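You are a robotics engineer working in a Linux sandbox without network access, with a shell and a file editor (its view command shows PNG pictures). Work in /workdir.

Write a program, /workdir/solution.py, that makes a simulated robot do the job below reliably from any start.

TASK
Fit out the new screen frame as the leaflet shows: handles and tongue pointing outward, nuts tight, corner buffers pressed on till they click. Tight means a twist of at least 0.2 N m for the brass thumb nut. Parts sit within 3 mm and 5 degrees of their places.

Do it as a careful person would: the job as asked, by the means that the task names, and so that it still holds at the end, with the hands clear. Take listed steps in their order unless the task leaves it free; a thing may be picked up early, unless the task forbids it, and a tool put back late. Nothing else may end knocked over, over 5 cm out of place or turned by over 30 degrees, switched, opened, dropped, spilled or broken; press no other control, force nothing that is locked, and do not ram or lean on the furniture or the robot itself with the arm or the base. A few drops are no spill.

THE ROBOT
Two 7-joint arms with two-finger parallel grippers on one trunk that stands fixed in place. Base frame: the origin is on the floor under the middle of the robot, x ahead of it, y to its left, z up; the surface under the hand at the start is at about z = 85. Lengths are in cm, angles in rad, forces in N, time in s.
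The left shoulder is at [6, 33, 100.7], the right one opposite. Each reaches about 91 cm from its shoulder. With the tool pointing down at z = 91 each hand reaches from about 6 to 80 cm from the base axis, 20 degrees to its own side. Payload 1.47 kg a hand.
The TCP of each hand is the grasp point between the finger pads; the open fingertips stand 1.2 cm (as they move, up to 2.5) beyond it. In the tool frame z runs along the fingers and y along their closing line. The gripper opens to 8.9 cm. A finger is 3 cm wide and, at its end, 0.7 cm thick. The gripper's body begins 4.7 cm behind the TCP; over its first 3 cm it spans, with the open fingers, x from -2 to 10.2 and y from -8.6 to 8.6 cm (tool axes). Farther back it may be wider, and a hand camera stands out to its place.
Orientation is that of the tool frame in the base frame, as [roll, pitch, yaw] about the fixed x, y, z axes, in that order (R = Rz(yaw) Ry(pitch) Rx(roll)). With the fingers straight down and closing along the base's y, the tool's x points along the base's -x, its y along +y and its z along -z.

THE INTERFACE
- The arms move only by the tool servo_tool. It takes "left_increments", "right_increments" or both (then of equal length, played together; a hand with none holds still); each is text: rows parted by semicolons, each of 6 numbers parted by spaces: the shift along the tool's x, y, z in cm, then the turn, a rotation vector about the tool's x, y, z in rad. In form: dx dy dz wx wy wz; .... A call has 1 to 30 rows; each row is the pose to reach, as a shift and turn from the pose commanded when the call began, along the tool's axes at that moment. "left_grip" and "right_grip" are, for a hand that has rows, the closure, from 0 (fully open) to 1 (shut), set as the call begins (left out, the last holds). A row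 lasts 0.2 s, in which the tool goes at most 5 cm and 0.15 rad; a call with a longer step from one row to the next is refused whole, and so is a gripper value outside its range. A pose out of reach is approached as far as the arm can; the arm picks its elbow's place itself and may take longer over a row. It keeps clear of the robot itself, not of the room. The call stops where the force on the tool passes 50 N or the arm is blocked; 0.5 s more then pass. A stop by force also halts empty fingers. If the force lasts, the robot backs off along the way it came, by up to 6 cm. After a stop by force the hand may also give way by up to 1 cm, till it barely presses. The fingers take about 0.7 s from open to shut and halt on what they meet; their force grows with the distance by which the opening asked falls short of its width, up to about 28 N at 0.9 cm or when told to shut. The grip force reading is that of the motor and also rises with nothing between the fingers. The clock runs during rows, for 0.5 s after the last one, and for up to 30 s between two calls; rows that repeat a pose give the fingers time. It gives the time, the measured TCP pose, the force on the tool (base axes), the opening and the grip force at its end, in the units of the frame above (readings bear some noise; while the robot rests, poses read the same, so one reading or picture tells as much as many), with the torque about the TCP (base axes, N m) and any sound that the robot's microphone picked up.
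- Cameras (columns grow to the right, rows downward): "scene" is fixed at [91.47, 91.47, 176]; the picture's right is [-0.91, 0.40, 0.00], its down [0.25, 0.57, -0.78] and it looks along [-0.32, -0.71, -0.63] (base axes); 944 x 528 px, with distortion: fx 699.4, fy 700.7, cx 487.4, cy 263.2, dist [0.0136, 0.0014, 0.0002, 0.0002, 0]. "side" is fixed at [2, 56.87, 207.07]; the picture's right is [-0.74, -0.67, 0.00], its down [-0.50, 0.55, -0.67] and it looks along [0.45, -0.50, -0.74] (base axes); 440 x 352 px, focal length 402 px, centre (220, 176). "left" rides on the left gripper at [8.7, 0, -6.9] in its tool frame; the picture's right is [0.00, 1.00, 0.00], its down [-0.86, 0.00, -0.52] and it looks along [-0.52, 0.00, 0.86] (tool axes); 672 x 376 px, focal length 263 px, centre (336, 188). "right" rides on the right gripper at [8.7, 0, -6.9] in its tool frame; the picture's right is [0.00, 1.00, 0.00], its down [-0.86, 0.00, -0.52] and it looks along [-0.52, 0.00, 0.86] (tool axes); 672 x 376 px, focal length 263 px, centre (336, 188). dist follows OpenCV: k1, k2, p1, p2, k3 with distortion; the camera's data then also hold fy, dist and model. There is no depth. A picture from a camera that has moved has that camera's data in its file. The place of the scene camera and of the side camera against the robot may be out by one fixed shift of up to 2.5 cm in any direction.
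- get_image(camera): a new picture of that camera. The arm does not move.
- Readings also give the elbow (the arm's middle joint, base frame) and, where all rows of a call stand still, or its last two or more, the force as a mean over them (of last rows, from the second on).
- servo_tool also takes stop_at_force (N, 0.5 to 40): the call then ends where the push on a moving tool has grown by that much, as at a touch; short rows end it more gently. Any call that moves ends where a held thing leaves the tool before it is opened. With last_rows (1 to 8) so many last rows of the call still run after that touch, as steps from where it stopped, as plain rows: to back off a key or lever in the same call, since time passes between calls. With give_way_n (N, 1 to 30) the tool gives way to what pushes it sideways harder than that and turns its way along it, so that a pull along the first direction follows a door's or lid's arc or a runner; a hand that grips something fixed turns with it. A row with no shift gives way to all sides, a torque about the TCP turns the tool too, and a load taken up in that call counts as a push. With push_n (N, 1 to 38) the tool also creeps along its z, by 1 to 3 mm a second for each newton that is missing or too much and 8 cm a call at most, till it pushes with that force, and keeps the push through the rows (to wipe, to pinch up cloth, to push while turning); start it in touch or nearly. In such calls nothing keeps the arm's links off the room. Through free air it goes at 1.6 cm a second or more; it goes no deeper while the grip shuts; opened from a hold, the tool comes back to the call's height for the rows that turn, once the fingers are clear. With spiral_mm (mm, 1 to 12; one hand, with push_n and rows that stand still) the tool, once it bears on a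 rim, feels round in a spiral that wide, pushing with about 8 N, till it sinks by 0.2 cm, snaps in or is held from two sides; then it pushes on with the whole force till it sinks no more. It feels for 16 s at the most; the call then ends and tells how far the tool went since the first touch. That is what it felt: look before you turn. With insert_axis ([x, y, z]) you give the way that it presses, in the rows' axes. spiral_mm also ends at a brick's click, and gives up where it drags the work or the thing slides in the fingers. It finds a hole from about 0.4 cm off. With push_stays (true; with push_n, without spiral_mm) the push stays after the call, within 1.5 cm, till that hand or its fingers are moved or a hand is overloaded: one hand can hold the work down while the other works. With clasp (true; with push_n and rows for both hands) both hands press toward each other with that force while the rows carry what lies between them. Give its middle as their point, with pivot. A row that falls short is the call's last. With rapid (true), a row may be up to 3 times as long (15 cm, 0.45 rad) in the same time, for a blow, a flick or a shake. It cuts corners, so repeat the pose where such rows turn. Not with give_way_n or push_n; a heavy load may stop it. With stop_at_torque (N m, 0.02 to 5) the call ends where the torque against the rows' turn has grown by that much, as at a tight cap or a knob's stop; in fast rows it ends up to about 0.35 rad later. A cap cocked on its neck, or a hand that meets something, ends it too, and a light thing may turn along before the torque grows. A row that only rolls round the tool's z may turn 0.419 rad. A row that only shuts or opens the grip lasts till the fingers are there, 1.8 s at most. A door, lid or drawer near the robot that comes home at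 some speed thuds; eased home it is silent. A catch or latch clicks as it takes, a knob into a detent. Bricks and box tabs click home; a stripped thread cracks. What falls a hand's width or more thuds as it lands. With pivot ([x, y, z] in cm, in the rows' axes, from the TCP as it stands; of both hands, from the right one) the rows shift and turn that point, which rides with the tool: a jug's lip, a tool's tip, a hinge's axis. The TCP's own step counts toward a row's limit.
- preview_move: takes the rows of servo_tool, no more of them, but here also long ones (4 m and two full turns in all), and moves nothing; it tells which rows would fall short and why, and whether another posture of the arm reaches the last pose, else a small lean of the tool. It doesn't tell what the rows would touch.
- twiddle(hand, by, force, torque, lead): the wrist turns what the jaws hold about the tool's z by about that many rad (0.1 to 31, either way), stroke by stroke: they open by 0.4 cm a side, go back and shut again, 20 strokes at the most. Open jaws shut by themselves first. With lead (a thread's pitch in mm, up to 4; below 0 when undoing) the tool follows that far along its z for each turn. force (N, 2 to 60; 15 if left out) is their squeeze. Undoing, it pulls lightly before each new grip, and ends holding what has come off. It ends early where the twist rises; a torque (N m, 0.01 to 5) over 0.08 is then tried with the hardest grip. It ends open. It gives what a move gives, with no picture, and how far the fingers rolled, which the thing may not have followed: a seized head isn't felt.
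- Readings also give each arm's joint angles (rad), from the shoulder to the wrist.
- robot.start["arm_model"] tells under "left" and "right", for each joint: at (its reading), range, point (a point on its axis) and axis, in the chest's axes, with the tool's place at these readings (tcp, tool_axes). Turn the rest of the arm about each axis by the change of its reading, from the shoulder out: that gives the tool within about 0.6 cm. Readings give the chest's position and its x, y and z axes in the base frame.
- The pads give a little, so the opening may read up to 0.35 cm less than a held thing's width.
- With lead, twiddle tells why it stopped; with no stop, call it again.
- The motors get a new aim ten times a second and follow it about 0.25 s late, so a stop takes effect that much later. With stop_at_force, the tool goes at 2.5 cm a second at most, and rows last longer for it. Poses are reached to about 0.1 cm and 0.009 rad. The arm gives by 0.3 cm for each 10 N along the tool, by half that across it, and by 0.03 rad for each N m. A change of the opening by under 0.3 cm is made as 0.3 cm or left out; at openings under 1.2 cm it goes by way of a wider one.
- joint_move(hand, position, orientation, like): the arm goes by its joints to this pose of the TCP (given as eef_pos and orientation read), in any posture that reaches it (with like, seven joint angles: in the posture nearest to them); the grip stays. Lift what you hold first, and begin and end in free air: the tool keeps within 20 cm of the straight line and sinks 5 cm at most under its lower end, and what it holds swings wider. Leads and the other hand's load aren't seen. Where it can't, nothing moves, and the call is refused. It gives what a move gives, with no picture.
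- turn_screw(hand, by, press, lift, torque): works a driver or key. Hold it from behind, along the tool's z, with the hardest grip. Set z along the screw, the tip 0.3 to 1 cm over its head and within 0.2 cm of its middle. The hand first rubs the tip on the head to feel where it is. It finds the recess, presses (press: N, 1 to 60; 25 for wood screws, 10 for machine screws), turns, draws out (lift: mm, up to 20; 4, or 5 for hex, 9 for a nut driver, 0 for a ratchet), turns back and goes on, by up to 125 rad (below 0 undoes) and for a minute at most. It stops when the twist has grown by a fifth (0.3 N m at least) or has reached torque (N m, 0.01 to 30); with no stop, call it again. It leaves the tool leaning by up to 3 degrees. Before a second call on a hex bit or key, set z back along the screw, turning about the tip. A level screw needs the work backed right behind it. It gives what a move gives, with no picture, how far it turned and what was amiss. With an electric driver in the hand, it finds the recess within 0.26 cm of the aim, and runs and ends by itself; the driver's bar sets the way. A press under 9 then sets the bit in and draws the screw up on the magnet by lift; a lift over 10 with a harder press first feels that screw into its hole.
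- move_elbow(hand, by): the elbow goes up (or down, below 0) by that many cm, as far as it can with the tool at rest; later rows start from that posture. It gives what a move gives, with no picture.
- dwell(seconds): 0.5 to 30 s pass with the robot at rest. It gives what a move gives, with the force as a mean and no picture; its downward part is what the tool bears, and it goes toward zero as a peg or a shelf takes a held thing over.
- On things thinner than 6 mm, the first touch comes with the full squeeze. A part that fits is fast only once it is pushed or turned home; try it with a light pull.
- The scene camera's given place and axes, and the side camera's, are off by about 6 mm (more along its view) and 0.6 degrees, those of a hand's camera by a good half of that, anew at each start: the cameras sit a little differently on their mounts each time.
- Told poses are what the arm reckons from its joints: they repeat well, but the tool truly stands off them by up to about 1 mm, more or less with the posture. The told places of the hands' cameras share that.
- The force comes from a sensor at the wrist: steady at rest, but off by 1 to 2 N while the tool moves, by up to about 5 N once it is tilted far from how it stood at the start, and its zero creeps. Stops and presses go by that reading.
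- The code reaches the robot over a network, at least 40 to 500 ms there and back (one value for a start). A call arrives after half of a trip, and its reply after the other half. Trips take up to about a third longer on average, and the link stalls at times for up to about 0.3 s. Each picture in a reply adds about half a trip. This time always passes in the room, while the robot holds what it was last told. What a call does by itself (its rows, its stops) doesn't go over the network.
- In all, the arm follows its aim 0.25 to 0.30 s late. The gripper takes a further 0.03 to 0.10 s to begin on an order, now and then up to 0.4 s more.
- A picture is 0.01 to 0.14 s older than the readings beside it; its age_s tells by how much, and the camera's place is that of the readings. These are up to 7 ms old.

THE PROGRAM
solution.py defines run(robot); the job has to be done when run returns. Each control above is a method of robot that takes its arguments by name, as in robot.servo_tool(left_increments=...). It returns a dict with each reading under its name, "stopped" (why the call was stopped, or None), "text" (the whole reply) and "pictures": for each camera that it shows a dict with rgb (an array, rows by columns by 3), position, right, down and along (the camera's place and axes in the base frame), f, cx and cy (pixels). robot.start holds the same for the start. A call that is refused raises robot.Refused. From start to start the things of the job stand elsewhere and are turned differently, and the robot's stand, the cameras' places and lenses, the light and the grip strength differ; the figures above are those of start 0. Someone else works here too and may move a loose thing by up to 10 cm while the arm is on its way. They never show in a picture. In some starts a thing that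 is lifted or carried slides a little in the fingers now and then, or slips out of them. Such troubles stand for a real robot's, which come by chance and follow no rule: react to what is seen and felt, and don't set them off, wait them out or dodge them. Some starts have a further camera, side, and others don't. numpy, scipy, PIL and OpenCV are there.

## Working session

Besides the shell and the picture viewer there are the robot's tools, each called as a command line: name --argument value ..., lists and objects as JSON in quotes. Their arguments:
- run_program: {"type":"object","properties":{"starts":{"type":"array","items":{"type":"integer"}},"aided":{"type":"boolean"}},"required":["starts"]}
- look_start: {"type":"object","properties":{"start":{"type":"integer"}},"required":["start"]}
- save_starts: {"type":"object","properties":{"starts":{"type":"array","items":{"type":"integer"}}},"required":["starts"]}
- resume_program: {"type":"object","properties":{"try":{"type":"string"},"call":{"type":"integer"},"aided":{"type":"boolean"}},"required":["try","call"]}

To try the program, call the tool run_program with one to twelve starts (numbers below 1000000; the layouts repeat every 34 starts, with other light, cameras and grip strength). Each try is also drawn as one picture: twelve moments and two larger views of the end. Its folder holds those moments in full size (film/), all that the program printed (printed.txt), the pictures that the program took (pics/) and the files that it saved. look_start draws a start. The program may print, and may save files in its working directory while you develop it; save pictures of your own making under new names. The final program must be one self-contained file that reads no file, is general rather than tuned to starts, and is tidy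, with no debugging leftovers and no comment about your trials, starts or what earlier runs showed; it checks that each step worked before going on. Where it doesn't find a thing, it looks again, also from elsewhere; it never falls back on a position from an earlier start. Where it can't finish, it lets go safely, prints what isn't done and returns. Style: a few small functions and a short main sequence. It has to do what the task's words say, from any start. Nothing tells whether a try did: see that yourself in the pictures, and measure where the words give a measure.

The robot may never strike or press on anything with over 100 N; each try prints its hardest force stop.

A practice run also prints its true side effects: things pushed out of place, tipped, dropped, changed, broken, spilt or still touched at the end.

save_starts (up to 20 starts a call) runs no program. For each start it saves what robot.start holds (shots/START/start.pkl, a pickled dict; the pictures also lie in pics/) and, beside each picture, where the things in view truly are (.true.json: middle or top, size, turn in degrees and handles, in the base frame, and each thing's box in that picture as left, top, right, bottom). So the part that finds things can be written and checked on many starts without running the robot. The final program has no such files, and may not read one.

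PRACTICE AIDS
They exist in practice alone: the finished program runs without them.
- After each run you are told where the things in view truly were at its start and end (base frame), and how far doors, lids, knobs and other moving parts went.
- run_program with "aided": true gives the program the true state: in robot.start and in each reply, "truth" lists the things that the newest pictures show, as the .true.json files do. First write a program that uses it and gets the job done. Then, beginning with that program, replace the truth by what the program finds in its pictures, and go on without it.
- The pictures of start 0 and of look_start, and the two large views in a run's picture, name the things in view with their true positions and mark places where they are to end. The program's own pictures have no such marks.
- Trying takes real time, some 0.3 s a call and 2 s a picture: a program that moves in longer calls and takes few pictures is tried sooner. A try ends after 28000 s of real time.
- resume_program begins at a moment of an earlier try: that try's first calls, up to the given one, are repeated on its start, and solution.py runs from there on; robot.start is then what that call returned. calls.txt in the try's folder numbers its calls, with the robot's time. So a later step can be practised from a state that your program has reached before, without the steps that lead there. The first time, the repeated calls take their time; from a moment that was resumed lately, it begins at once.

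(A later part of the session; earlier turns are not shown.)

run_program --starts '[34,35,36,37,38,39,40,41,42,43,44,45]' --aided true

```text
start 34: the program ran to its end; ended at 681 s after 390 calls; force stops 0; side effects: none; picture: runs/021_start34/film.png
truly, at the start (base frame, cm): screen handle middle [74.0, 32.5, 87.6], turned -90.0 degrees; screen handle middle [74.0, 22.2, 87.6], turned -90.0 degrees; register tongue middle [75.8, -25.0, 86.8], turned 180.0 degrees; brass thumb nut middle [67.0, -19.0, 87.0], turned -90.0 degrees; brass thumb nut middle [67.0, -25.0, 87.0], turned -90.0 degrees; brass thumb nut middle [67.0, -31.0, 87.0], turned -90.0 degrees; corner buffer middle [61.0, 34.5, 87.8], turned -90.0 degrees; corner buffer middle [61.0, -19.0, 87.8], turned -90.0 degrees; corner buffer middle [61.0, -25.0, 87.8], turned -90.0 degrees; corner buffer middle [61.0, -31.0, 87.8], turned -90.0 degrees; front panel of the first station middle [42.7, -68.2, 85.0], its own corners [[38.8, -52.5, 85.0], [38.4, -82.5, 85.0], [49.0, -84.9, 85.0], [50.2, -53.1, 85.0]], 100% lying open; first near register stop middle [19.2, -69.6, 84.3], slid to 0.0 (shut -4.0, open 4.0); middle panel of the first station middle [58.9, -69.7, 85.0], its own corners [[55.0, -54.2, 85.0], [54.7, -84.0, 85.0], [65.1, -86.0, 85.0], [66.4, -55.0, 85.0]], 100% lying open
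truly, at the end (base frame, cm): screen handle middle [67.5, 14.2, 89.2], turned 90.0 degrees; screen handle middle [67.4, -12.4, 89.2], turned -90.0 degrees; register tongue middle [55.9, 0.9, 89.2], turned -180.0 degrees; brass thumb nut middle [67.5, 12.3, 90.6], turned -146.0 degrees; brass thumb nut middle [58.2, 1.0, 90.6], turned -85.0 degrees; brass thumb nut middle [67.4, -10.3, 90.6], turned -92.0 degrees; corner buffer middle [76.8, 12.3, 90.2], turned -105.0 degrees; corner buffer middle [76.7, -10.3, 90.2], turned -91.0 degrees; corner buffer middle [58.2, 12.3, 90.2], turned -60.0 degrees; corner buffer middle [58.1, -10.3, 90.2], turned -60.0 degrees; small squeegee middle [53.7, 57.0, 88.4], turned -90.0 degrees; front panel of the first station middle [42.7, -68.2, 85.0], its own corners [[38.8, -52.5, 85.0], [38.4, -82.5, 85.0], [49.0, -84.9, 85.0], [50.2, -53.1, 85.0]], 100% lying open; first near wing screw middle [18.8, -69.6, 87.5], turned to 0.0 degrees (shut 0.0, open 180.0); middle panel of the first station middle [58.9, -69.7, 85.0], its own corners [[55.0, -54.2, 85.0], [54.7, -84.0, 85.0], [65.1, -86.0, 85.0], [66.4, -55.0, 85.0]], 100% lying open; sample screen middle [72.5, 57.0, 86.3], turned -90.0 degrees; first near register stop middle [19.2, -69.6, 84.3], slid to 0.0 (shut -4.0, open 4.0)
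truly, parts that move: first near register stop slides from -40 (shut) to 40 (open) mm: 0 at the start, 0 to 0 on the way, 0 at the end; first near wing screw turns from 0 (shut) to 180 (open) degrees: 0 at the start, 0 to 0 on the way, 0 at the end
674 The frame is fitted out.

start 35: the program ran to its end; ended at 920 s after 496 calls; force stops 0; side effects: none; picture: runs/021_start35/film.png
truly, at the start (base frame, cm): screen handle middle [74.0, 32.5, 87.6], turned -90.0 degrees; screen handle middle [74.0, 22.2, 87.6], turned -90.0 degrees; register tongue middle [75.8, -25.0, 86.8], turned 180.0 degrees; brass thumb nut middle [67.0, -19.0, 87.0], turned -90.0 degrees; brass thumb nut middle [67.0, -25.0, 87.0], turned -90.0 degrees; brass thumb nut middle [67.0, -31.0, 87.0], turned -90.0 degrees; corner buffer middle [61.0, 34.5, 87.8], turned -90.0 degrees; corner buffer middle [61.0, -19.0, 87.8], turned -90.0 degrees; corner buffer middle [61.0, -25.0, 87.8], turned -90.0 degrees; corner buffer middle [61.0, -31.0, 87.8], turned -90.0 degrees; front panel of the first station middle [42.7, -68.2, 85.0], its own corners [[38.8, -52.5, 85.0], [38.4, -82.5, 85.0], [49.0, -84.9, 85.0], [50.2, -53.1, 85.0]], 100% lying open; first near wing screw middle [18.8, -69.6, 87.5], turned to 0.0 degrees (shut 0.0, open 180.0); first near register stop middle [19.2, -69.6, 84.3], slid to 0.0 (shut -4.0, open 4.0); middle panel of the first station middle [58.9, -69.7, 85.0], its own corners [[55.0, -54.2, 85.0], [54.7, -84.0, 85.0], [65.1, -86.0, 85.0], [66.4, -55.0, 85.0]], 100% lying open
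truly, at the end (base frame, cm): screen handle middle [67.2, 15.4, 88.9], turned 86.0 degrees; screen handle middle [52.1, 29.4, 86.8], turned -90.0 degrees; register tongue middle [75.8, -25.0, 86.8], turned 180.0 degrees; brass thumb nut middle [67.0, -19.0, 87.0], turned -90.0 degrees; brass thumb nut middle [67.0, -25.0, 87.0], turned -90.0 degrees; brass thumb nut middle [67.0, -31.0, 87.0], turned -90.0 degrees; corner buffer middle [61.0, 34.5, 87.8], turned -90.0 degrees; corner buffer middle [61.0, -19.0, 87.8], turned -90.0 degrees; corner buffer middle [61.0, -25.0, 87.8], turned -90.0 degrees; corner buffer middle [61.0, -31.0, 87.8], turned -90.0 degrees; front panel of the first station middle [42.7, -68.2, 85.0], its own corners [[38.8, -52.5, 85.0], [38.4, -82.5, 85.0], [49.0, -84.9, 85.0], [50.2, -53.1, 85.0]], 100% lying open; first near wing screw middle [18.8, -69.6, 87.5], turned to 0.0 degrees (shut 0.0, open 180.0); middle panel of the first station middle [58.9, -69.7, 85.0], its own corners [[55.0, -54.2, 85.0], [54.7, -84.0, 85.0], [65.1, -86.0, 85.0], [66.4, -55.0, 85.0]], 100% lying open; sample screen middle [72.5, 57.0, 86.3], turned -90.0 degrees; first near register stop middle [19.2, -69.6, 84.3], slid to 0.0 (shut -4.0, open 4.0)
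truly, parts that move: first near wing screw turns from 0 (shut) to 180 (open) degrees: 0 at the start, 0 to 0 on the way, 0 at the end; first near register stop slides from -40 (shut) to 40 (open) mm: 0 at the start, 0 to 0 on the way, 0 at the end
103 Trying again: stopped in row 2 (left hand): the held thing left the tool; the commanded pose is now the measured one
214 Trying again: the handle does not go on
335 Trying again: the handle does not go on
416 Trying again: the fingers met something
529 Trying again: the handle does not go on
654 Trying again: the handle does not go on
778 Trying again: the handle does not go on
904 Trying again: the handle does not go on
904 Stopped: the handle could not be fitted. Not done: left handle, right handle, tongue, right nut, tongue's nut, left nut, far left buffer, far right bu

start 36: the program ran to its end; ended at 821 s after 431 calls; force stops 0; side effects: none; picture: runs/021_start36/film.png
truly, at the start (base frame, cm): screen handle middle [74.0, 32.5, 87.6], turned -90.0 degrees; screen handle middle [74.0, 22.2, 87.6], turned -90.0 degrees; register tongue middle [75.8, -25.0, 86.8], turned 180.0 degrees; brass thumb nut middle [67.0, -19.0, 87.0], turned -90.0 degrees; brass thumb nut middle [67.0, -25.0, 87.0], turned -90.0 degrees; brass thumb nut middle [67.0, -31.0, 87.0], turned -90.0 degrees; corner buffer middle [61.0, 34.5, 87.8], turned -90.0 degrees; corner buffer middle [61.0, -19.0, 87.8], turned -90.0 degrees; corner buffer middle [61.0, -25.0, 87.8], turned -90.0 degrees; corner buffer middle [61.0, -31.0, 87.8], turned -90.0 degrees; front panel of the first station middle [42.7, -68.2, 85.0], its own corners [[38.8, -52.5, 85.0], [38.4, -82.5, 85.0], [49.0, -84.9, 85.0], [50.2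, -53.1, 85.0]], 100% lying open; first near wing screw middle [18.8, -69.6, 87.5], turned to 0.0 degrees (shut 0.0, open 180.0); first near register stop middle [19.2, -69.6, 84.3], slid to 0.0 (shut -4.0, open 4.0); middle panel of the first station middle [58.9, -69.7, 85.0], its own corners [[55.0, -54.2, 85.0], [54.7, -84.0, 85.0], [65.1, -86.0, 85.0], [66.4, -55.0, 85.0]], 100% lying open
truly, at the end (base frame, cm): screen handle middle [67.6, 14.3, 89.2], turned 90.0 degrees; screen handle middle [67.5, -12.3, 89.2], turned -90.0 degrees; register tongue middle [56.0, 1.0, 89.2], turned 180.0 degrees; brass thumb nut middle [58.2, 1.0, 90.6], turned -175.0 degrees; brass thumb nut middle [67.5, 12.3, 90.6], turned -26.0 degrees; brass thumb nut middle [67.5, -10.3, 90.6], turned -100.0 degrees; corner buffer middle [76.8, 12.3, 90.2], turned -105.0 degrees; corner buffer middle [76.8, -10.3, 90.2], turned -90.0 degrees; corner buffer middle [58.2, 12.3, 90.2], turned -60.0 degrees; small squeegee middle [53.7, 57.0, 88.4], turned -90.0 degrees; front panel of the first station middle [42.7, -68.2, 85.0], its own corners [[38.8, -52.5, 85.0], [38.4, -82.5, 85.0], [49.0, -84.9, 85.0], [50.2, -53.1, 85.0]], 100% lying open; first near wing screw middle [18.8, -69.6, 87.5], turned to 0.0 degrees (shut 0.0, open 180.0); middle panel of the first station middle [58.9, -69.7, 85.0], its own corners [[55.0, -54.2, 85.0], [54.7, -84.0, 85.0], [65.1, -86.0, 85.0], [66.4, -55.0, 85.0]], 100% lying open; sample screen middle [72.5, 57.0, 86.3], turned -90.0 degrees; first near register stop middle [19.2, -69.6, 84.3], slid to 0.0 (shut -4.0, open 4.0)
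truly, parts that move: first near wing screw turns from 0 (shut) to 180 (open) degrees: 0 at the start, 0 to 0 on the way, 0 at the end; first near register stop slides from -40 (shut) to 40 (open) mm: 0 at the start, 0 to 0 on the way, 0 at the end
326 Trying again: the nut has moved
348 Trying again: the nut is not in the grip
371 Trying again: the nut is not in the grip
814 The frame is fitted out.

start 37: the program ran to its end; ended at 775 s after 402 calls; force stops 0; side effects: none; picture: runs/021_start37/film.png
truly, at the start (base frame, cm): screen handle middle [74.0, 32.5, 87.6], turned -90.0 degrees; screen handle middle [74.0, 22.2, 87.6], turned -90.0 degrees; register tongue middle [75.8, -25.0, 86.8], turned 180.0 degrees; brass thumb nut middle [67.0, -19.0, 87.0], turned -90.0 degrees; brass thumb nut middle [67.0, -25.0, 87.0], turned -90.0 degrees; brass thumb nut middle [67.0, -31.0, 87.0], turned -90.0 degrees; corner buffer middle [61.0, 34.5, 87.8], turned -90.0 degrees; corner buffer middle [61.0, -19.0, 87.8], turned -90.0 degrees; corner buffer middle [61.0, -25.0, 87.8], turned -90.0 degrees; corner buffer middle [61.0, -31.0, 87.8], turned -90.0 degrees; front panel of the first station middle [42.7, -68.2, 85.0], its own corners [[38.8, -52.5, 85.0], [38.4, -82.5, 85.0], [49.0, -84.9, 85.0], [50.2, -53.1, 85.0]], 100% lying open; first near wing screw middle [18.8, -69.6, 87.5], turned to 0.0 degrees (shut 0.0, open 180.0); first near register stop middle [19.2, -69.6, 84.3], slid to 0.0 (shut -4.0, open 4.0); screen parts board middle [65.0, 1.0, 86.0], turned -90.0 degrees; new screen frame middle [67.5, 1.0, 88.3], turned -90.0 degrees; middle panel of the first station middle [58.9, -69.7, 85.0], its own corners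 [[55.0, -54.2, 85.0], [54.7, -84.0, 85.0], [65.1, -86.0, 85.0], [66.4, -55.0, 85.0]], 100% lying open
truly, at the end (base frame, cm): screen handle middle [67.5, 14.2, 89.2], turned 90.0 degrees; screen handle middle [67.5, -12.3, 89.2], turned -90.0 degrees; register tongue middle [56.0, 1.0, 89.2], turned 180.0 degrees; brass thumb nut middle [67.5, 12.3, 90.6], turned -147.0 degrees; brass thumb nut middle [58.2, 1.0, 90.6], turned -87.0 degrees; brass thumb nut middle [67.5, -10.3, 90.6], turned -98.0 degrees; corner buffer middle [76.8, 12.3, 90.2], turned -105.0 degrees; corner buffer middle [76.8, -10.3, 90.2], turned -90.0 degrees; corner buffer middle [58.2, 12.3, 90.2], turned -60.0 degrees; corner buffer middle [58.2, -10.3, 90.2], turned -60.0 degrees; small squeegee middle [53.7, 57.0, 88.4], turned -90.0 degrees; front panel of the first station middle [42.7, -68.2, 85.0], its own corners [[38.8, -52.5, 85.0], [38.4, -82.5, 85.0], [49.0, -84.9, 85.0], [50.2, -53.1, 85.0]], 100% lying open; first near wing screw middle [18.8, -69.6, 87.5], turned to 0.0 degrees (shut 0.0, open 180.0); middle panel of the first station middle [58.9, -69.7, 85.0], its own corners [[55.0, -54.2, 85.0], [54.7, -84.0, 85.0], [65.1, -86.0, 85.0], [66.4, -55.0, 85.0]], 100% lying open; sample screen middle [72.5, 57.0, 86.3], turned -90.0 degrees; first near register stop middle [19.2, -69.6, 84.3], slid to 0.0 (shut -4.0, open 4.0)
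truly, parts that move: first near wing screw turns from 0 (shut) to 180 (open) degrees: 0 at the start, 0 to 0 on the way, 0 at the end; first near register stop slides from -40 (shut) to 40 (open) mm: 0 at the start, 0 to 0 on the way, 0 at the end
645 Trying again: the buffer has shifted in the fingers
767 The frame is fitted out.

start 38: the program ran to its end; ended at 758 s after 388 calls; force stops 0; side effects: none; picture: runs/021_start38/film.png
truly, at the start (base frame, cm): screen handle middle [74.0, 32.5, 87.6], turned -90.0 degrees; screen handle middle [74.0, 22.2, 87.6], turned -90.0 degrees; register tongue middle [75.8, -25.0, 86.8], turned 180.0 degrees; brass thumb nut middle [67.0, -19.0, 87.0], turned -90.0 degrees; brass thumb nut middle [67.0, -25.0, 87.0], turned -90.0 degrees; brass thumb nut middle [67.0, -31.0, 87.0], turned -90.0 degrees; corner buffer middle [61.0, 34.5, 87.8], turned -90.0 degrees; corner buffer middle [61.0, -19.0, 87.8], turned -90.0 degrees; corner buffer middle [61.0, -25.0, 87.8], turned -90.0 degrees; corner buffer middle [61.0, -31.0, 87.8], turned -90.0 degrees; front panel of the first station middle [42.7, -68.2, 85.0], its own corners [[38.8, -52.5, 85.0], [38.4, -82.5, 85.0], [49.0, -84.9, 85.0], [50.2, -53.1, 85.0]], 100% lying open; first near register stop middle [19.2, -69.6, 84.3], slid to 0.0 (shut -4.0, open 4.0); middle panel of the first station middle [58.9, -69.7, 85.0], its own corners [[55.0, -54.2, 85.0], [54.7, -84.0, 85.0], [65.1, -86.0, 85.0], [66.4, -55.0, 85.0]], 100% lying open; screen parts board middle [65.0, 1.0, 86.0], turned -90.0 degrees; new screen frame middle [67.5, 1.0, 88.3], turned -90.0 degrees
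truly, at the end (base frame, cm): screen handle middle [67.5, 14.3, 89.2], turned 90.0 degrees; screen handle middle [67.4, -12.4, 89.2], turned -90.0 degrees; register tongue middle [56.0, 0.9, 89.2], turned -180.0 degrees; brass thumb nut middle [67.5, 12.3, 90.6], turned -145.0 degrees; brass thumb nut middle [58.2, 1.0, 90.6], turned -85.0 degrees; brass thumb nut middle [67.5, -10.3, 90.6], turned -92.0 degrees; corner buffer middle [76.8, 12.3, 90.2], turned -105.0 degrees; corner buffer middle [76.8, -10.3, 90.2], turned -90.0 degrees; corner buffer middle [58.2, 12.3, 90.2], turned -60.0 degrees; corner buffer middle [58.2, -10.3, 90.2], turned -60.0 degrees; small squeegee middle [53.7, 57.0, 88.4], turned -90.0 degrees; front panel of the first station middle [42.7, -68.2, 85.0], its own corners [[38.8, -52.5, 85.0], [38.4, -82.5, 85.0], [49.0, -84.9, 85.0], [50.2, -53.1, 85.0]], 100% lying open; first near wing screw middle [18.8, -69.6, 87.5], turned to 0.0 degrees (shut 0.0, open 180.0); middle panel of the first station middle [58.9, -69.7, 85.0], its own corners [[55.0, -54.2, 85.0], [54.7, -84.0, 85.0], [65.1, -86.0, 85.0], [66.4, -55.0, 85.0]], 100% lying open; sample screen middle [72.5, 57.0, 86.3], turned -90.0 degrees; first near register stop middle [19.2, -69.6, 84.3], slid to 0.0 (shut -4.0, open 4.0)
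truly, parts that move: first near register stop slides from -40 (shut) to 40 (open) mm: 0 at the start, 0 to 0 on the way, 0 at the end; first near wing screw turns from 0 (shut) to 180 (open) degrees: 0 at the start, 0 to 0 on the way, 0 at the end
749 The frame is fitted out.

start 39: the program ran to its end; ended at 718 s after 414 calls; force stops 0; side effects: none; picture: runs/021_start39/film.png
truly, at the start (base frame, cm): screen handle middle [74.0, 32.5, 87.6], turned -90.0 degrees; screen handle middle [74.0, 22.2, 87.6], turned -90.0 degrees; register tongue middle [75.8, -25.0, 86.8], turned 180.0 degrees; brass thumb nut middle [67.0, -19.0, 87.0], turned -90.0 degrees; brass thumb nut middle [67.0, -25.0, 87.0], turned -90.0 degrees; brass thumb nut middle [67.0, -31.0, 87.0], turned -90.0 degrees; corner buffer middle [61.0, 34.5, 87.8], turned -90.0 degrees; corner buffer middle [61.0, -19.0, 87.8], turned -90.0 degrees; corner buffer middle [61.0, -25.0, 87.8], turned -90.0 degrees; corner buffer middle [61.0, -31.0, 87.8], turned -90.0 degrees; screen parts board middle [65.0, 1.0, 86.0], turned -90.0 degrees; new screen frame middle [67.5, 1.0, 88.3], turned -90.0 degrees
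truly, at the end (base frame, cm): screen handle middle [67.5, 14.3, 89.2], turned 90.0 degrees; screen handle middle [67.5, -12.3, 89.2], turned -90.0 degrees; register tongue middle [56.0, 1.0, 89.2], turned 179.0 degrees; brass thumb nut middle [67.5, 12.3, 90.6], turned -135.0 degrees; brass thumb nut middle [58.2, 1.0, 90.6], turned -87.0 degrees; brass thumb nut middle [67.5, -10.3, 90.6], turned -100.0 degrees; corner buffer middle [76.8, 12.3, 90.2], turned -110.0 degrees; corner buffer middle [76.8, -10.3, 90.2], turned -86.0 degrees; corner buffer middle [58.2, 12.3, 90.2], turned -60.0 degrees; corner buffer middle [58.2, -10.3, 90.2], turned -60.0 degrees; small squeegee middle [53.7, 57.0, 88.4], turned -90.0 degrees; front panel of the first station middle [42.7, -68.2, 85.0], its own corners [[38.8, -52.5, 85.0], [38.4, -82.5, 85.0], [49.0, -84.9, 85.0], [50.2, -53.1, 85.0]], 100% lying open; first near wing screw middle [18.8, -69.6, 87.5], turned to 0.0 degrees (shut 0.0, open 180.0); middle panel of the first station middle [58.9, -69.7, 85.0], its own corners [[55.0, -54.2, 85.0], [54.7, -84.0, 85.0], [65.1, -86.0, 85.0], [66.4, -55.0, 85.0]], 100% lying open; sample screen middle [72.5, 57.0, 86.3], turned -90.0 degrees; first near register stop middle [19.2, -69.6, 84.3], slid to 0.0 (shut -4.0, open 4.0)
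truly, parts that move: first near wing screw turns from 0 (shut) to 180 (open) degrees: 0 at the start, 0 to 0 on the way, 0 at the end; first near register stop slides from -40 (shut) to 40 (open) mm: 0 at the start, 0 to 0 on the way, 0 at the end
441 Trying again: the nut has not caught the thread
712 The frame is fitted out.

start 40: the program ran to its end; ended at 839 s after 406 calls; force stops 0; side effects: none; picture: runs/021_start40/film.png
truly, at the start (base frame, cm): screen handle middle [74.0, 32.5, 87.6], turned -90.0 degrees; screen handle middle [74.0, 22.2, 87.6], turned -90.0 degrees; register tongue middle [75.8, -25.0, 86.8], turned 180.0 degrees; brass thumb nut middle [67.0, -19.0, 87.0], turned -90.0 degrees; brass thumb nut middle [67.0, -25.0, 87.0], turned -90.0 degrees; brass thumb nut middle [67.0, -31.0, 87.0], turned -90.0 degrees; corner buffer middle [61.0, 34.5, 87.8], turned -90.0 degrees; corner buffer middle [61.0, -19.0, 87.8], turned -90.0 degrees; corner buffer middle [61.0, -25.0, 87.8], turned -90.0 degrees; corner buffer middle [61.0, -31.0, 87.8], turned -90.0 degrees; front panel of the first station middle [42.7, -68.2, 85.0], its own corners [[38.8, -52.5, 85.0], [38.4, -82.5, 85.0], [49.0, -84.9, 85.0], [50.2, -53.1, 85.0]], 100% lying open; first near wing screw middle [18.8, -69.6, 87.5], turned to 0.0 degrees (shut 0.0, open 180.0); first near register stop middle [19.2, -69.6, 84.3], slid to 0.0 (shut -4.0, open 4.0); middle panel of the first station middle [58.9, -69.7, 85.0], its own corners [[55.0, -54.2, 85.0], [54.7, -84.0, 85.0], [65.1, -86.0, 85.0], [66.4, -55.0, 85.0]], 100% lying open
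truly, at the end (base frame, cm): screen handle middle [67.5, 14.3, 89.2], turned 90.0 degrees; screen handle middle [67.6, -12.3, 89.2], turned -90.0 degrees; register tongue middle [56.0, 1.0, 89.2], turned 180.0 degrees; brass thumb nut middle [67.5, 12.3, 90.6], turned -144.0 degrees; brass thumb nut middle [58.2, 1.0, 90.6], turned -79.0 degrees; brass thumb nut middle [67.5, -10.3, 90.6], turned -95.0 degrees; corner buffer middle [76.8, 12.3, 90.2], turned -105.0 degrees; corner buffer middle [76.8, -10.3, 90.2], turned -93.0 degrees; corner buffer middle [58.2, 12.3, 90.2], turned -60.0 degrees; corner buffer middle [58.2, -10.3, 90.2], turned -60.0 degrees; small squeegee middle [53.7, 57.0, 88.4], turned -90.0 degrees; front panel of the first station middle [42.7, -68.2, 85.0], its own corners [[38.8, -52.5, 85.0], [38.4, -82.5, 85.0], [49.0, -84.9, 85.0], [50.2, -53.1, 85.0]], 100% lying open; first near wing screw middle [18.8, -69.6, 87.5], turned to 0.0 degrees (shut 0.0, open 180.0); middle panel of the first station middle [58.9, -69.7, 85.0], its own corners [[55.0, -54.2, 85.0], [54.7, -84.0, 85.0], [65.1, -86.0, 85.0], [66.4, -55.0, 85.0]], 100% lying open; sample screen middle [72.5, 57.0, 86.3], turned -90.0 degrees; first near register stop middle [19.2, -69.6, 84.3], slid to 0.0 (shut -4.0, open 4.0)
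truly, parts that move: first near wing screw turns from 0 (shut) to 180 (open) degrees: 0 at the start, 0 to 0 on the way, 0 at the end; first near register stop slides from -40 (shut) to 40 (open) mm: 0 at the start, 0 to 0 on the way, 0 at the end
683 Trying again: the buffer has moved
832 The frame is fitted out.

start 41: the program ran to its end; ended at 814 s after 390 calls; force stops 0; side effects: none; picture: runs/021_start41/film.png
truly, at the start (base frame, cm): screen handle middle [74.0, 32.5, 87.6], turned -90.0 degrees; screen handle middle [74.0, 22.2, 87.6], turned -90.0 degrees; register tongue middle [75.8, -25.0, 86.8], turned 180.0 degrees; brass thumb nut middle [67.0, -19.0, 87.0], turned -90.0 degrees; brass thumb nut middle [67.0, -25.0, 87.0], turned -90.0 degrees; brass thumb nut middle [67.0, -31.0, 87.0], turned -90.0 degrees; corner buffer middle [61.0, 34.5, 87.8], turned -90.0 degrees; corner buffer middle [61.0, -19.0, 87.8], turned -90.0 degrees; corner buffer middle [61.0, -25.0, 87.8], turned -90.0 degrees; corner buffer middle [61.0, -31.0, 87.8], turned -90.0 degrees; front panel of the first station middle [42.7, -68.2, 85.0], its own corners [[38.8, -52.5, 85.0], [38.4, -82.5, 85.0], [49.0, -84.9, 85.0], [50.2, -53.1, 85.0]], 100% lying open; first near register stop middle [19.2, -69.6, 84.3], slid to 0.0 (shut -4.0, open 4.0); middle panel of the first station middle [58.9, -69.7, 85.0], its own corners [[55.0, -54.2, 85.0], [54.7, -84.0, 85.0], [65.1, -86.0, 85.0], [66.4, -55.0, 85.0]], 100% lying open; screen parts board middle [65.0, 1.0, 86.0], turned -90.0 degrees; new screen frame middle [67.5, 1.0, 88.3], turned -90.0 degrees
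truly, at the end (base frame, cm): screen handle middle [67.6, 14.2, 89.2], turned 89.0 degrees; screen handle middle [67.6, -12.4, 89.2], turned -90.0 degrees; register tongue middle [56.1, 1.0, 89.2], turned 180.0 degrees; brass thumb nut middle [67.6, 12.2, 90.6], turned -168.0 degrees; brass thumb nut middle [58.3, 0.9, 90.6], turned -80.0 degrees; brass thumb nut middle [67.6, -10.4, 90.6], turned -97.0 degrees; corner buffer middle [76.9, 12.2, 90.2], turned -105.0 degrees; corner buffer middle [76.9, -10.4, 90.2], turned -90.0 degrees; corner buffer middle [58.3, 12.2, 90.2], turned -60.0 degrees; corner buffer middle [58.3, -10.4, 90.2], turned -60.0 degrees; small squeegee middle [53.7, 57.0, 88.4], turned -90.0 degrees; front panel of the first station middle [42.7, -68.2, 85.0], its own corners [[38.8, -52.5, 85.0], [38.4, -82.5, 85.0], [49.0, -84.9, 85.0], [50.2, -53.1, 85.0]], 100% lying open; first near wing screw middle [18.8, -69.6, 87.5], turned to 0.0 degrees (shut 0.0, open 180.0); middle panel of the first station middle [58.9, -69.7, 85.0], its own corners [[55.0, -54.2, 85.0], [54.7, -84.0, 85.0], [65.1, -86.0, 85.0], [66.4, -55.0, 85.0]], 100% lying open; sample screen middle [72.5, 57.0, 86.3], turned -90.0 degrees; first near register stop middle [19.2, -69.6, 84.3], slid to 0.0 (shut -4.0, open 4.0)
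truly, parts that move: first near register stop slides from -40 (shut) to 40 (open) mm: 0 at the start, 0 to 0 on the way, 0 at the end; first near wing screw turns from 0 (shut) to 180 (open) degrees: 0 at the start, 0 to 0 on the way, 0 at the end
807 The frame is fitted out.

start 42: the program ran to its end; ended at 739 s after 396 calls; force stops 0; side effects: none; picture: runs/021_start42/film.png
truly, at the start (base frame, cm): screen handle middle [74.0, 32.5, 87.6], turned -90.0 degrees; screen handle middle [74.0, 22.2, 87.6], turned -90.0 degrees; register tongue middle [75.8, -25.0, 86.8], turned 180.0 degrees; brass thumb nut middle [67.0, -19.0, 87.0], turned -90.0 degrees; brass thumb nut middle [67.0, -25.0, 87.0], turned -90.0 degrees; brass thumb nut middle [67.0, -31.0, 87.0], turned -90.0 degrees; corner buffer middle [61.0, 34.5, 87.8], turned -90.0 degrees; corner buffer middle [61.0, -19.0, 87.8], turned -90.0 degrees; corner buffer middle [61.0, -25.0, 87.8], turned -90.0 degrees; corner buffer middle [61.0, -31.0, 87.8], turned -90.0 degrees; small squeegee middle [53.7, 57.0, 88.4], turned -90.0 degrees; front panel of the first station middle [42.7, -68.2, 85.0], its own corners [[38.8, -52.5, 85.0], [38.4, -82.5, 85.0], [49.0, -84.9, 85.0], [50.2, -53.1, 85.0]], 100% lying open; first near wing screw middle [18.8, -69.6, 87.5], turned to 0.0 degrees (shut 0.0, open 180.0); first near register stop middle [19.2, -69.6, 84.3], slid to 0.0 (shut -4.0, open 4.0); middle panel of the first station middle [58.9, -69.7, 85.0], its own corners [[55.0, -54.2, 85.0], [54.7, -84.0, 85.0], [65.1, -86.0, 85.0], [66.4, -55.0, 85.0]], 100% lying open
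truly, at the end (base frame, cm): screen handle middle [67.5, 14.2, 89.2], turned 90.0 degrees; screen handle middle [67.4, -12.4, 89.2], turned -90.0 degrees; register tongue middle [56.0, 0.9, 89.2], turned -180.0 degrees; brass thumb nut middle [67.5, 12.2, 90.6], turned -144.0 degrees; brass thumb nut middle [58.2, 0.9, 90.6], turned -82.0 degrees; brass thumb nut middle [67.5, -10.4, 90.6], turned -94.0 degrees; corner buffer middle [76.8, 12.2, 90.2], turned -105.0 degrees; corner buffer middle [76.8, -10.4, 90.2], turned -89.0 degrees; corner buffer middle [58.2, 12.2, 90.2], turned -60.0 degrees; corner buffer middle [58.2, -10.4, 90.2], turned -60.0 degrees; small squeegee middle [53.7, 57.0, 88.4], turned -90.0 degrees; front panel of the first station middle [42.7, -68.2, 85.0], its own corners [[38.8, -52.5, 85.0], [38.4, -82.5, 85.0], [49.0, -84.9, 85.0], [50.2, -53.1, 85.0]], 100% lying open; first near wing screw middle [18.8, -69.6, 87.5], turned to 0.0 degrees (shut 0.0, open 180.0); middle panel of the first station middle [58.9, -69.7, 85.0], its own corners [[55.0, -54.2, 85.0], [54.7, -84.0, 85.0], [65.1, -86.0, 85.0], [66.4, -55.0, 85.0]], 100% lying open; sample screen middle [72.5, 57.0, 86.3], turned -90.0 degrees; first near register stop middle [19.2, -69.6, 84.3], slid to 0.0 (shut -4.0, open 4.0)
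truly, parts that move: first near wing screw turns from 0 (shut) to 180 (open) degrees: 0 at the start, 0 to 0 on the way, 0 at the end; first near register stop slides from -40 (shut) to 40 (open) mm: 0 at the start, 0 to 0 on the way, 0 at the end
732 The frame is fitted out.

start 43: the program ran to its end; ended at 712 s after 410 calls; force stops 0; side effects: none; picture: runs/021_start43/film.png
truly, at the start (base frame, cm): screen handle middle [74.0, 32.5, 87.6], turned -90.0 degrees; screen handle middle [74.0, 22.2, 87.6], turned -90.0 degrees; register tongue middle [75.8, -25.0, 86.8], turned 180.0 degrees; brass thumb nut middle [67.0, -19.0, 87.0], turned -90.0 degrees; brass thumb nut middle [67.0, -25.0, 87.0], turned -90.0 degrees; brass thumb nut middle [67.0, -31.0, 87.0], turned -90.0 degrees; corner buffer middle [61.0, 34.5, 87.8], turned -90.0 degrees; corner buffer middle [61.0, -19.0, 87.8], turned -90.0 degrees; corner buffer middle [61.0, -25.0, 87.8], turned -90.0 degrees; corner buffer middle [61.0, -31.0, 87.8], turned -90.0 degrees
truly, at the end (base frame, cm): screen handle middle [67.5, 14.3, 89.2], turned 90.0 degrees; screen handle middle [67.5, -12.3, 89.2], turned -90.0 degrees; register tongue middle [56.0, 1.1, 89.2], turned 180.0 degrees; brass thumb nut middle [67.5, 12.3, 90.6], turned -148.0 degrees; brass thumb nut middle [58.2, 1.0, 90.6], turned -91.0 degrees; brass thumb nut middle [67.5, -10.3, 90.6], turned -97.0 degrees; corner buffer middle [76.8, 12.3, 90.2], turned -105.0 degrees; corner buffer middle [76.8, -10.3, 90.2], turned -89.0 degrees; corner buffer middle [58.2, 12.3, 90.2], turned -60.0 degrees; corner buffer middle [58.2, -10.3, 90.2], turned -60.0 degrees; small squeegee middle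 [53.7, 57.0, 88.4], turned -90.0 degrees; front panel of the first station middle [42.7, -68.2, 85.0], its own corners [[38.8, -52.4, 85.0], [38.4, -82.5, 85.0], [49.0, -84.9, 85.0], [50.2, -53.0, 85.0]], 100% lying open; first near wing screw middle [18.8, -69.6, 87.5], turned to 0.0 degrees (shut 0.0, open 180.0); middle panel of the first station middle [59.0, -69.7, 85.0], its own corners [[55.0, -54.1, 85.0], [54.7, -84.0, 85.0], [65.1, -86.0, 85.0], [66.4, -55.0, 85.0]], 100% lying open; sample screen middle [72.5, 57.0, 86.3], turned -90.0 degrees; first near register stop middle [19.3, -69.6, 84.3], slid to 0.0 (shut -4.0, open 4.0)
truly, parts that move: first near wing screw turns from 0 (shut) to 180 (open) degrees: 0 at the start, 0 to 0 on the way, 0 at the end; first near register stop slides from -40 (shut) to 40 (open) mm: 0 at the start, 0 to 0 on the way, 0 at the end
283 Trying again: the nut is no longer there
410 Trying again: the nut is not in the grip
706 The frame is fitted out.

start 44: the program ran to its end; ended at 686 s after 390 calls; force stops 0; side effects: none; picture: runs/021_start44/film.png
truly, at the start (base frame, cm): screen handle middle [74.0, 32.5, 87.6], turned -90.0 degrees; screen handle middle [74.0, 22.2, 87.6], turned -90.0 degrees; register tongue middle [75.8, -25.0, 86.8], turned 180.0 degrees; brass thumb nut middle [67.0, -19.0, 87.0], turned -90.0 degrees; brass thumb nut middle [67.0, -25.0, 87.0], turned -90.0 degrees; brass thumb nut middle [67.0, -31.0, 87.0], turned -90.0 degrees; corner buffer middle [61.0, 34.5, 87.8], turned -90.0 degrees; corner buffer middle [61.0, -19.0, 87.8], turned -90.0 degrees; corner buffer middle [61.0, -25.0, 87.8], turned -90.0 degrees; corner buffer middle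 [61.0, -31.0, 87.8], turned -90.0 degrees; front panel of the first station middle [42.7, -68.2, 85.0], its own corners [[38.8, -52.5, 85.0], [38.4, -82.5, 85.0], [49.0, -84.9, 85.0], [50.2, -53.1, 85.0]], 100% lying open; first near wing screw middle [18.8, -69.6, 87.5], turned to 0.0 degrees (shut 0.0, open 180.0); small squeegee middle [53.7, 57.0, 88.4], turned -90.0 degrees; first near register stop middle [19.2, -69.6, 84.3], slid to 0.0 (shut -4.0, open 4.0); middle panel of the first station middle [58.9, -69.7, 85.0], its own corners [[55.0, -54.2, 85.0], [54.7, -84.0, 85.0], [65.1, -86.0, 85.0], [66.4, -55.0, 85.0]], 100% lying open
truly, at the end (base frame, cm): screen handle middle [67.5, 14.3, 89.2], turned 90.0 degrees; screen handle middle [67.6, -12.3, 89.2], turned -90.0 degrees; register tongue middle [56.0, 1.1, 89.2], turned 180.0 degrees; brass thumb nut middle [67.5, 12.3, 90.6], turned -103.0 degrees; brass thumb nut middle [58.2, 1.0, 90.6], turned -84.0 degrees; brass thumb nut middle [67.5, -10.3, 90.6], turned 177.0 degrees; corner buffer middle [76.8, 12.3, 90.2], turned -105.0 degrees; corner buffer middle [76.8, -10.3, 90.2], turned -90.0 degrees; corner buffer middle [58.2, 12.3, 90.2], turned -59.0 degrees; corner buffer middle [58.2, -10.3, 90.2], turned -60.0 degrees; small squeegee middle [53.7, 57.0, 88.4], turned -90.0 degrees; front panel of the first station middle [42.7, -68.2, 85.0], its own corners [[38.8, -52.5, 85.0], [38.4, -82.5, 85.0], [49.0, -84.9, 85.0], [50.2, -53.1, 85.0]], 100% lying open; first near wing screw middle [18.8, -69.6, 87.5], turned to 0.0 degrees (shut 0.0, open 180.0); middle panel of the first station middle [58.9, -69.7, 85.0], its own corners [[55.0, -54.2, 85.0], [54.7, -84.0, 85.0], [65.1, -86.0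, 85.0], [66.4, -55.0, 85.0]], 100% lying open; sample screen middle [72.5, 57.0, 86.3], turned -90.0 degrees
truly, parts that move: first near wing screw turns from 0 (shut) to 180 (open) degrees: 0 at the start, 0 to 0 on the way, 0 at the end; first near register stop slides from -40 (shut) to 40 (open) mm: 0 at the start, 0 to 0 on the way, 0 at the end
680 The frame is fitted out.

start 45: the program ran to its end; ended at 805 s after 460 calls; force stops 0; side effects: none; picture: runs/021_start45/film.png
truly, at the start (base frame, cm): screen handle middle [74.0, 32.5, 87.6], turned -90.0 degrees; screen handle middle [74.0, 22.2, 87.6], turned -90.0 degrees; register tongue middle [75.8, -25.0, 86.8], turned 180.0 degrees; brass thumb nut middle [67.0, -19.0, 87.0], turned -90.0 degrees; brass thumb nut middle [67.0, -25.0, 87.0], turned -90.0 degrees; brass thumb nut middle [67.0, -31.0, 87.0], turned -90.0 degrees; corner buffer middle [61.0, 34.5, 87.8], turned -90.0 degrees; corner buffer middle [61.0, -19.0, 87.8], turned -90.0 degrees; corner buffer middle [61.0, -25.0, 87.8], turned -90.0 degrees; corner buffer middle [61.0, -31.0, 87.8], turned -90.0 degrees; front panel of the first station middle [42.7, -68.2, 85.0], its own corners [[38.8, -52.5, 85.0], [38.4, -82.5, 85.0], [49.0, -84.9, 85.0], [50.2, -53.1, 85.0]], 100% lying open; first near wing screw middle [18.8, -69.6, 87.5], turned to 0.0 degrees (shut 0.0, open 180.0); first near register stop middle [19.2, -69.6, 84.3], slid to 0.0 (shut -4.0, open 4.0); middle panel of the first station middle [58.9, -69.7, 85.0], its own corners [[55.0, -54.2, 85.0], [54.7, -84.0, 85.0], [65.1, -86.0, 85.0], [66.4, -55.0, 85.0]], 100% lying open; screen parts board middle [65.0, 1.0, 86.0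], turned -90.0 degrees
truly, at the end (base frame, cm): screen handle middle [67.4, 14.3, 89.2], turned 90.0 degrees; screen handle middle [67.5, -12.3, 89.2], turned -90.0 degrees; register tongue middle [56.0, 1.0, 89.2], turned 180.0 degrees; brass thumb nut middle [58.2, 1.0, 90.6], turned -176.0 degrees; brass thumb nut middle [67.5, -10.3, 90.6], turned -117.0 degrees; brass thumb nut middle [67.5, 12.3, 90.6], turned -58.0 degrees; corner buffer middle [76.8, 12.3, 90.2], turned -105.0 degrees; corner buffer middle [76.8, -10.3, 90.2], turned -89.0 degrees; corner buffer middle [58.2, 12.3, 90.2], turned -60.0 degrees; corner buffer middle [58.2, -10.3, 90.2], turned -60.0 degrees; small squeegee middle [53.7, 57.0, 88.4], turned -90.0 degrees; front panel of the first station middle [42.7, -68.2, 85.0], its own corners [[38.8, -52.5, 85.0], [38.4, -82.5, 85.0], [49.0, -84.9, 85.0], [50.2, -53.1, 85.0]], 100% lying open; first near wing screw middle [18.8, -69.6, 87.5], turned to 0.0 degrees (shut 0.0, open 180.0); middle panel of the first station middle [58.9, -69.7, 85.0], its own corners [[55.0, -54.2, 85.0], [54.7, -84.0, 85.0], [65.1, -86.0, 85.0], [66.4, -55.0, 85.0]], 100% lying open; sample screen middle [72.5, 57.0, 86.3], turned -90.0 degrees; first near register stop middle [19.2, -69.6, 84.3], slid to 0.0 (shut -4.0, open 4.0)
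truly, parts that move: first near wing screw turns from 0 (shut) to 180 (open) degrees: 0 at the start, 0 to 0 on the way, 0 at the end; first near register stop slides from -40 (shut) to 40 (open) mm: 0 at the start, 0 to 0 on the way, 0 at the end
279 Trying again: the nut has moved
798 The frame is fitted out.
```

```bash
cd /workdir && awk '/== plan/{f=1} f' runs/021_start35/log.txt | cut -c1-200 | sed -n 1,75p
```

```text
== plan handle left cost 5.3 lean 0 [73.9 34.5 86.9] tw -0.0 -> [67.4 12.4 88.6] tw -2.8 cpu 0.1
  82.4 r park<use                 p [ 39.99 -39.9  110.98] e [-0.01  0.1  -0.02] r 0.008 f [ 0.1 -0.2 -0.3] mz 0.00 w 0.00 q3 -0.0 q7 0.0  
  83.2 r park<use                 p [ 40.02 -40.06 111.  ] e [ 0.02 -0.06  0.  ] r 0.005 f [ 0.3  0.3 -0.2] mz 0.00 w 0.00 q3 -0.0 q7 0.0  
  86.8 l grasp<install            p [73.96 34.45 95.21] e [0.02 0.   0.04] r 0.005 f [ 0.1  0.  -0.2] mz 0.00 w 4.76 q3 0.1 q7 0.0  
   [v012_l_grasp]
      locate handle q 0.98 [73.97 34.51 87.02] d [0.02 0.02 0.09] [-0.002  0.009  0.001] truth [74.0, 32.5, 87.6] yaw -90.0 tilt 0
  92.1 l grasp<install            p [73.89 34.53 89.55] e [-0.03  0.03 -0.02] r 0.005 f [ 0.  -0.1 -0.1] mz -0.01 w 4.76 q3 0.1 q7 0.0  
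   [v013_l_grasp]
      locate handle q 0.98 [73.92 34.49 86.92] d [ 0.   -0.01 -0.  ] [-0.001  0.001 -0.   ] truth [74.0, 32.5, 87.6] yaw -90.0 tilt 0
  94.6 l grip<grasp               p [73.89 34.53 89.54] e [0.01 0.   0.01] r 0.002 f [ 0.1 -0.2  0.1] mz -0.01 w 3.20 q3 0.1 q7 0.0  
   [v014_l_grasp]
      locate handle q 0.96 [73.92 34.54 86.92] d [0.   0.04 0.  ] [-0.002  0.001 -0.006] truth [74.0, 32.5, 87.6] yaw -90.0 tilt 0
  97.2 l carry<fit_part           p [73.84 34.51 95.05] e [-0.05 -0.02 -0.09] r 0.002 f [ 0.1  0.1 -0.9] mz -0.01 w 3.20 q3 0.1 q7 -0.0  
 102.1 l carry<fit_part           p [68.09 14.23 95.16] e [ 0.09 -0.09  0.02] r 0.008 f [ 0.2 -0.1 -0.5] mz 0.00 w 3.20 q3 0.6 q7 -2.4  
 103.1 l carry<fit_part           p [67.51 12.34 95.22] e [ 0.07 -0.05  0.08] r 0.007 f [-0.1  0.2  0. ] mz -0.01 w 0.00 q3 0.6 q7 -2.6 stopped in row 2 (left hand): the held thing left the tool; the 
#### Trying again: stopped in row 2 (left hand): the held thing left the tool; the commanded pose is now the measured one
 104.1 l grip<release             p [67.51 12.35 95.22] e [0.   0.01 0.  ] r 0.001 f [0. 0. 0.] mz -0.01 w 0.99 q3 0.6 q7 -2.6  
 104.9 l release<free_hand        p [67.48 12.36 96.03] e [-0.03  0.02  0.01] r 0.003 f [-0.2  0.1 -0.4] mz 0.00 w 0.99 q3 0.6 q7 -2.6  
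 109.7 l look_at<search           p [ 61.01  24.31 103.04] e [-0.05  0.06 -0.03] r 0.005 f [ 0.4 -0.1 -0.3] mz -0.01 w 0.00 q3 0.4 q7 -0.5  
 111.3 l look_at<search           p [ 59.51  27.15 104.67] e [-0.02  0.06 -0.08] r 0.004 f [ 0.   0.3 -0.4] mz -0.03 w 0.00 q3 0.3 q7 -0.1  
   [v015_l_look_at]
      locate handle q 0.87 [73.97 24.15 86.8 ] d [-0.06  0.18  0.68] [ 0.006 -0.004 -0.   ] truth [74.0, 22.2, 87.6] yaw -90.0 tilt 0
      locate handle q 0.65 [67.31 12.19 86.89] d [ 0.07 -0.05  0.77] [-0.009  0.265  0.057] truth [67.4, 15.2, 89.0] yaw 93.0 tilt 41
 115.8 l park<use                 p [ 39.98  39.93 111.05] e [-0.02 -0.07  0.05] r 0.002 f [ 0.2 -0.1 -0.3] mz 0.00 w 0.00 q3 0.1 q7 -0.1  
 116.8 l park<use                 p [ 39.94  40.02 111.03] e [-0.06  0.02  0.03] r 0.002 f [ 0.1  0.1 -0.5] mz 0.00 w 0.00 q3 0.0 q7 -0.0  
 119.0 r look_at<search           p [ 59.4  -25.37 104.76] e [0.01 0.06 0.01] r 0.007 f [-0.1  0.5  0.5] mz -0.04 w 0.00 q3 0.2 q7 -0.0  
   [v016_r_look_at]
 122.6 r look_at<search           p [ 47.79 -21.6  104.83] e [-0.06  0.    0.02] r 0.008 f [-0.3  0.4  0.4] mz -0.03 w 0.00 q3 0.2 q7 -0.1  
   [v017_r_look_at]
 127.0 r park<use                 p [ 39.95 -40.03 110.94] e [-0.05 -0.03 -0.06] r 0.010 f [ 0.  -0.1  0. ] mz 0.00 w 0.00 q3 -0.0 q7 0.0  
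 127.8 r park<use                 p [ 40.   -40.02 111.03] e [ 0.   -0.02  0.03] r 0.006 f [-0.2  0.2 -0.1] mz 0.00 w 0.00 q3 -0.0 q7 0.0  
 129.8 l look_at<search           p [ 47.5   23.32 104.83] e [-0.06 -0.    0.02] r 0.006 f [ 0.1  0.3 -0.1] mz -0.02 w 0.00 q3 0.2 q7 -0.1  
   [v018_l_look_at]
 133.7 l look_at<search           p [ 52.76   6.02 104.75] e [ 0.03 -0.02  0.  ] r 0.006 f [0.1 0.  0. ] mz -0.02 w 0.00 q3 0.4 q7 -0.1  
   [v019_l_look_at]
      locate handle q 0.96 [74.2  24.36 86.68] d [-0.09 -0.1   0.56] [ 0.015  0.016 -0.012] truth [74.0, 22.2, 87.6] yaw -90.0 tilt 0
 139.0 l park<use                 p [ 39.9   39.99 111.11] e [-0.1  -0.01  0.11] r 0.004 f [ 0.   0.1 -0.2] mz 0.01 w 0.00 q3 -0.0 q7 0.0  
 139.8 l park<use                 p [ 39.99  40.04 110.97] e [-0.01  0.04 -0.03] r 0.002 f [0.1 0.1 0. ] mz 0.00 w 0.00 q3 -0.0 q7 0.0  
 142.1 r look_at<search           p [ 61.25 -34.71 104.81] e [-0.    0.    0.06] r 0.002 f [-0.3  0.3  0. ] mz -0.03 w 0.00 q3 0.1 q7 -0.0  
   [v020_r_look_at]
 146.5 r park<use                 p [ 40.02 -39.99 111.05] e [0.02 0.01 0.05] r 0.004 f [ 0.2  0.3 -0.5] mz 0.00 w 0.00 q3 -0.0 q7 0.0  
 147.3 r park<use                 p [ 40.05 -39.98 111.03] e [0.05 0.02 0.03] r 0.002 f [ 0.2  0.2 -0.4] mz 0.00 w 0.00 q3 -0.0 q7 0.0  
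 149.3 l look_at<search           p [ 61.21  36.43 104.84] e [-0.02 -0.05  0.03] r 0.003 f [0.4 0.  0.2] mz -0.01 w 0.00 q3 0.1 q7 -0.0  
   [v021_l_look_at]
      locate handle q 0.97 [73.95 24.07 86.76] d [-0.08  0.1   0.64] [0.009 0.008 0.004] truth [74.0, 22.2, 87.6] yaw -90.0 tilt 0
 153.4 l park<use                 p [ 40.    39.91 111.05] e [ 0.   -0.09  0.05] r 0.005 f [ 0.1 -0.5 -0.1] mz 0.01 w 0.00 q3 -0.0 q7 0.0  
 154.2 l park<use                 p [ 40.02  39.99 111.04] e [ 0.02 -0.01  0.04] r 0.005 f [0.  0.  0.1] mz 0.00 w 0.00 q3 -0.0 q7 0.0  
 157.2 r look_at<search           p [ 65.9  -12.29 104.78] e [0.01 0.03 0.03] r 0.003 f [-0.5  0.5  0.5] mz -0.06 w 0.00 q3 0.2 q7 0.0  
   [v022_r_look_at]
 162.4 r park<use                 p [ 39.86 -39.97 111.  ] e [-0.14  0.03 -0.  ] r 0.006 f [-0.3  0.1  0. ] mz 0.00 w 0.00 q3 -0.0 q7 0.0  
 163.2 r park<use                 p [ 39.99 -39.97 111.01] e [-0.01  0.03  0.01] r 0.005 f [ 0.   0.2 -0.3] mz 0.00 w 0.00 q3 -0.0 q7 0.0  
 166.0 l look_at<search           p [ 65.89  14.12 104.77] e [ 0.08 -0.04 -0.04] r 0.007 f [0.  0.  0.3] mz 0.01 w 0.00 q3 0.2 q7 0.0  
   [v023_l_look_at]
      locate handle q 0.99 [73.99 24.23 86.88] d [-0.04 -0.23  0.76] [ 0.004  0.006 -0.002] truth [74.0, 22.2, 87.6] yaw -90.0 tilt 0
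== plan handle left cost 5.4 lean 0 [74.  24.1 86.7] tw 0.1 -> [67.5 12.3 88.5] tw -2.8 cpu 0.1
 170.2 l grasp<install            p [74.01 24.2  95.19] e [0.06 0.05 0.02] r 0.002 f [-0.2 -0.2 -0.6] mz -0.01 w 4.81 q3 0.1 q7 0.2  
   [v024_l_grasp]
      locate handle q 0.99 [73.92 24.23 86.92] d [-0.06  0.08  0.17] [-0.02   0.017 -0.   ] truth [74.0, 22.2, 87.6] yaw -90.0 tilt 0
 174.7 l grasp<install            p [73.96 24.19 89.51] e [ 0.03 -0.03 -0.06] r 0.003 f [-0.1  0.  -0.4] mz -0.01 w 4.81 q3 0.1 q7 0.2  
   [v025_l_grasp]
      locate handle q 0.97 [73.92 24.2  86.92] d [-0.   -0.02  0.  ] [-0.002  0.001  0.   ] truth [74.0, 22.2, 87.6] yaw -90.0 tilt 0
 177.2 l grip<grasp               p [73.96 24.17 89.55] e [ 0.    0.   -0.01] r 0.002 f [-0.1  0.  -0.2] mz -0.01 w 3.20 q3 0.1 q7 0.2  
   [v026_l_grasp]
      locate handle q 0.97 [73.91 24.19 86.92] d [-0.01 -0.03  0.  ] [-0.002  0.001 -0.004] truth [74.0, 22.2, 87.6] yaw -90.0 tilt 0
 180.0 l carry<fit_part           p [73.95 24.19 95.15] e [-0.01  0.02  0.  ] r 0.000 f [-0.2  0.1 -0.5] mz 0.00 w 3.20 q3 0.1 q7 0.2  
 184.8 l carry<fit_part           p [68.01 13.36 95.18] e [-0.    0.02  0.03] r 0.005 f [ 0.   0.3 -0.9] mz 0.00 w 3.20 q3 0.6 q7 -2.4  
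 185.9 l carry<fit_part           p [67.43 12.34 95.15] e [-0.02  0.04  0.  ] r 0.005 f [ 0.2 -0.3 -0.6] mz -0.01 w 3.20 q3 0.7 q7 -2.6  
   [v027_l_align]
      locate handle q 0.93 [67.43 12.34 92.48] d [-0.03  0.03 -0.01] [-0.005  0.007 -0.001] truth [67.4, 14.4, 93.2] yaw 90.0 tilt 0
      frame 13 [67.389  0.964 86.312 -0.004] d [-0.057 -0.025 -0.005  0.   ]
 188.0 l lower<fit_part           p [67.46 12.22 94.69] e [ 0.02 -0.01  0.07] r 0.005 f [ 0.3  0.2 -0.5] mz 0.00 w 3.20 q3 0.7 q7 -2.6  
 189.7 l lower<fit_part           p [67.53 12.21 94.29] e [ 0.09 -0.02  3.44] r 0.005 f [0.  0.  0.5] mz -0.02 w 3.20 q3 0.7 q7 -2.6 stopped in row 6 (left hand): the force on the tool changed by as m
 192.3 l push<lower               p [67.52 12.21 94.26] e  r 0.000 f [-0.5 -0.3 10. ] mz -0.02 w 3.20 q3 0.7 q7 -2.6  
 194.5 l push<lower               p [67.48 12.28 94.28] e  r 0.000 f [ 0.1 -0.1  0.4] mz -0.01 w 3.20 q3 0.7 q7 -2.6  
 211.7 l push<lower               p [67.5  12.37 94.19] e  r 0.000 f [-2.1 -2.6  8.7] mz 0.04 w 3.20 q3 0.7 q7 -2.6  {'the left tool went since the first touch': [-0.01, 0.13, -0.09]}
```

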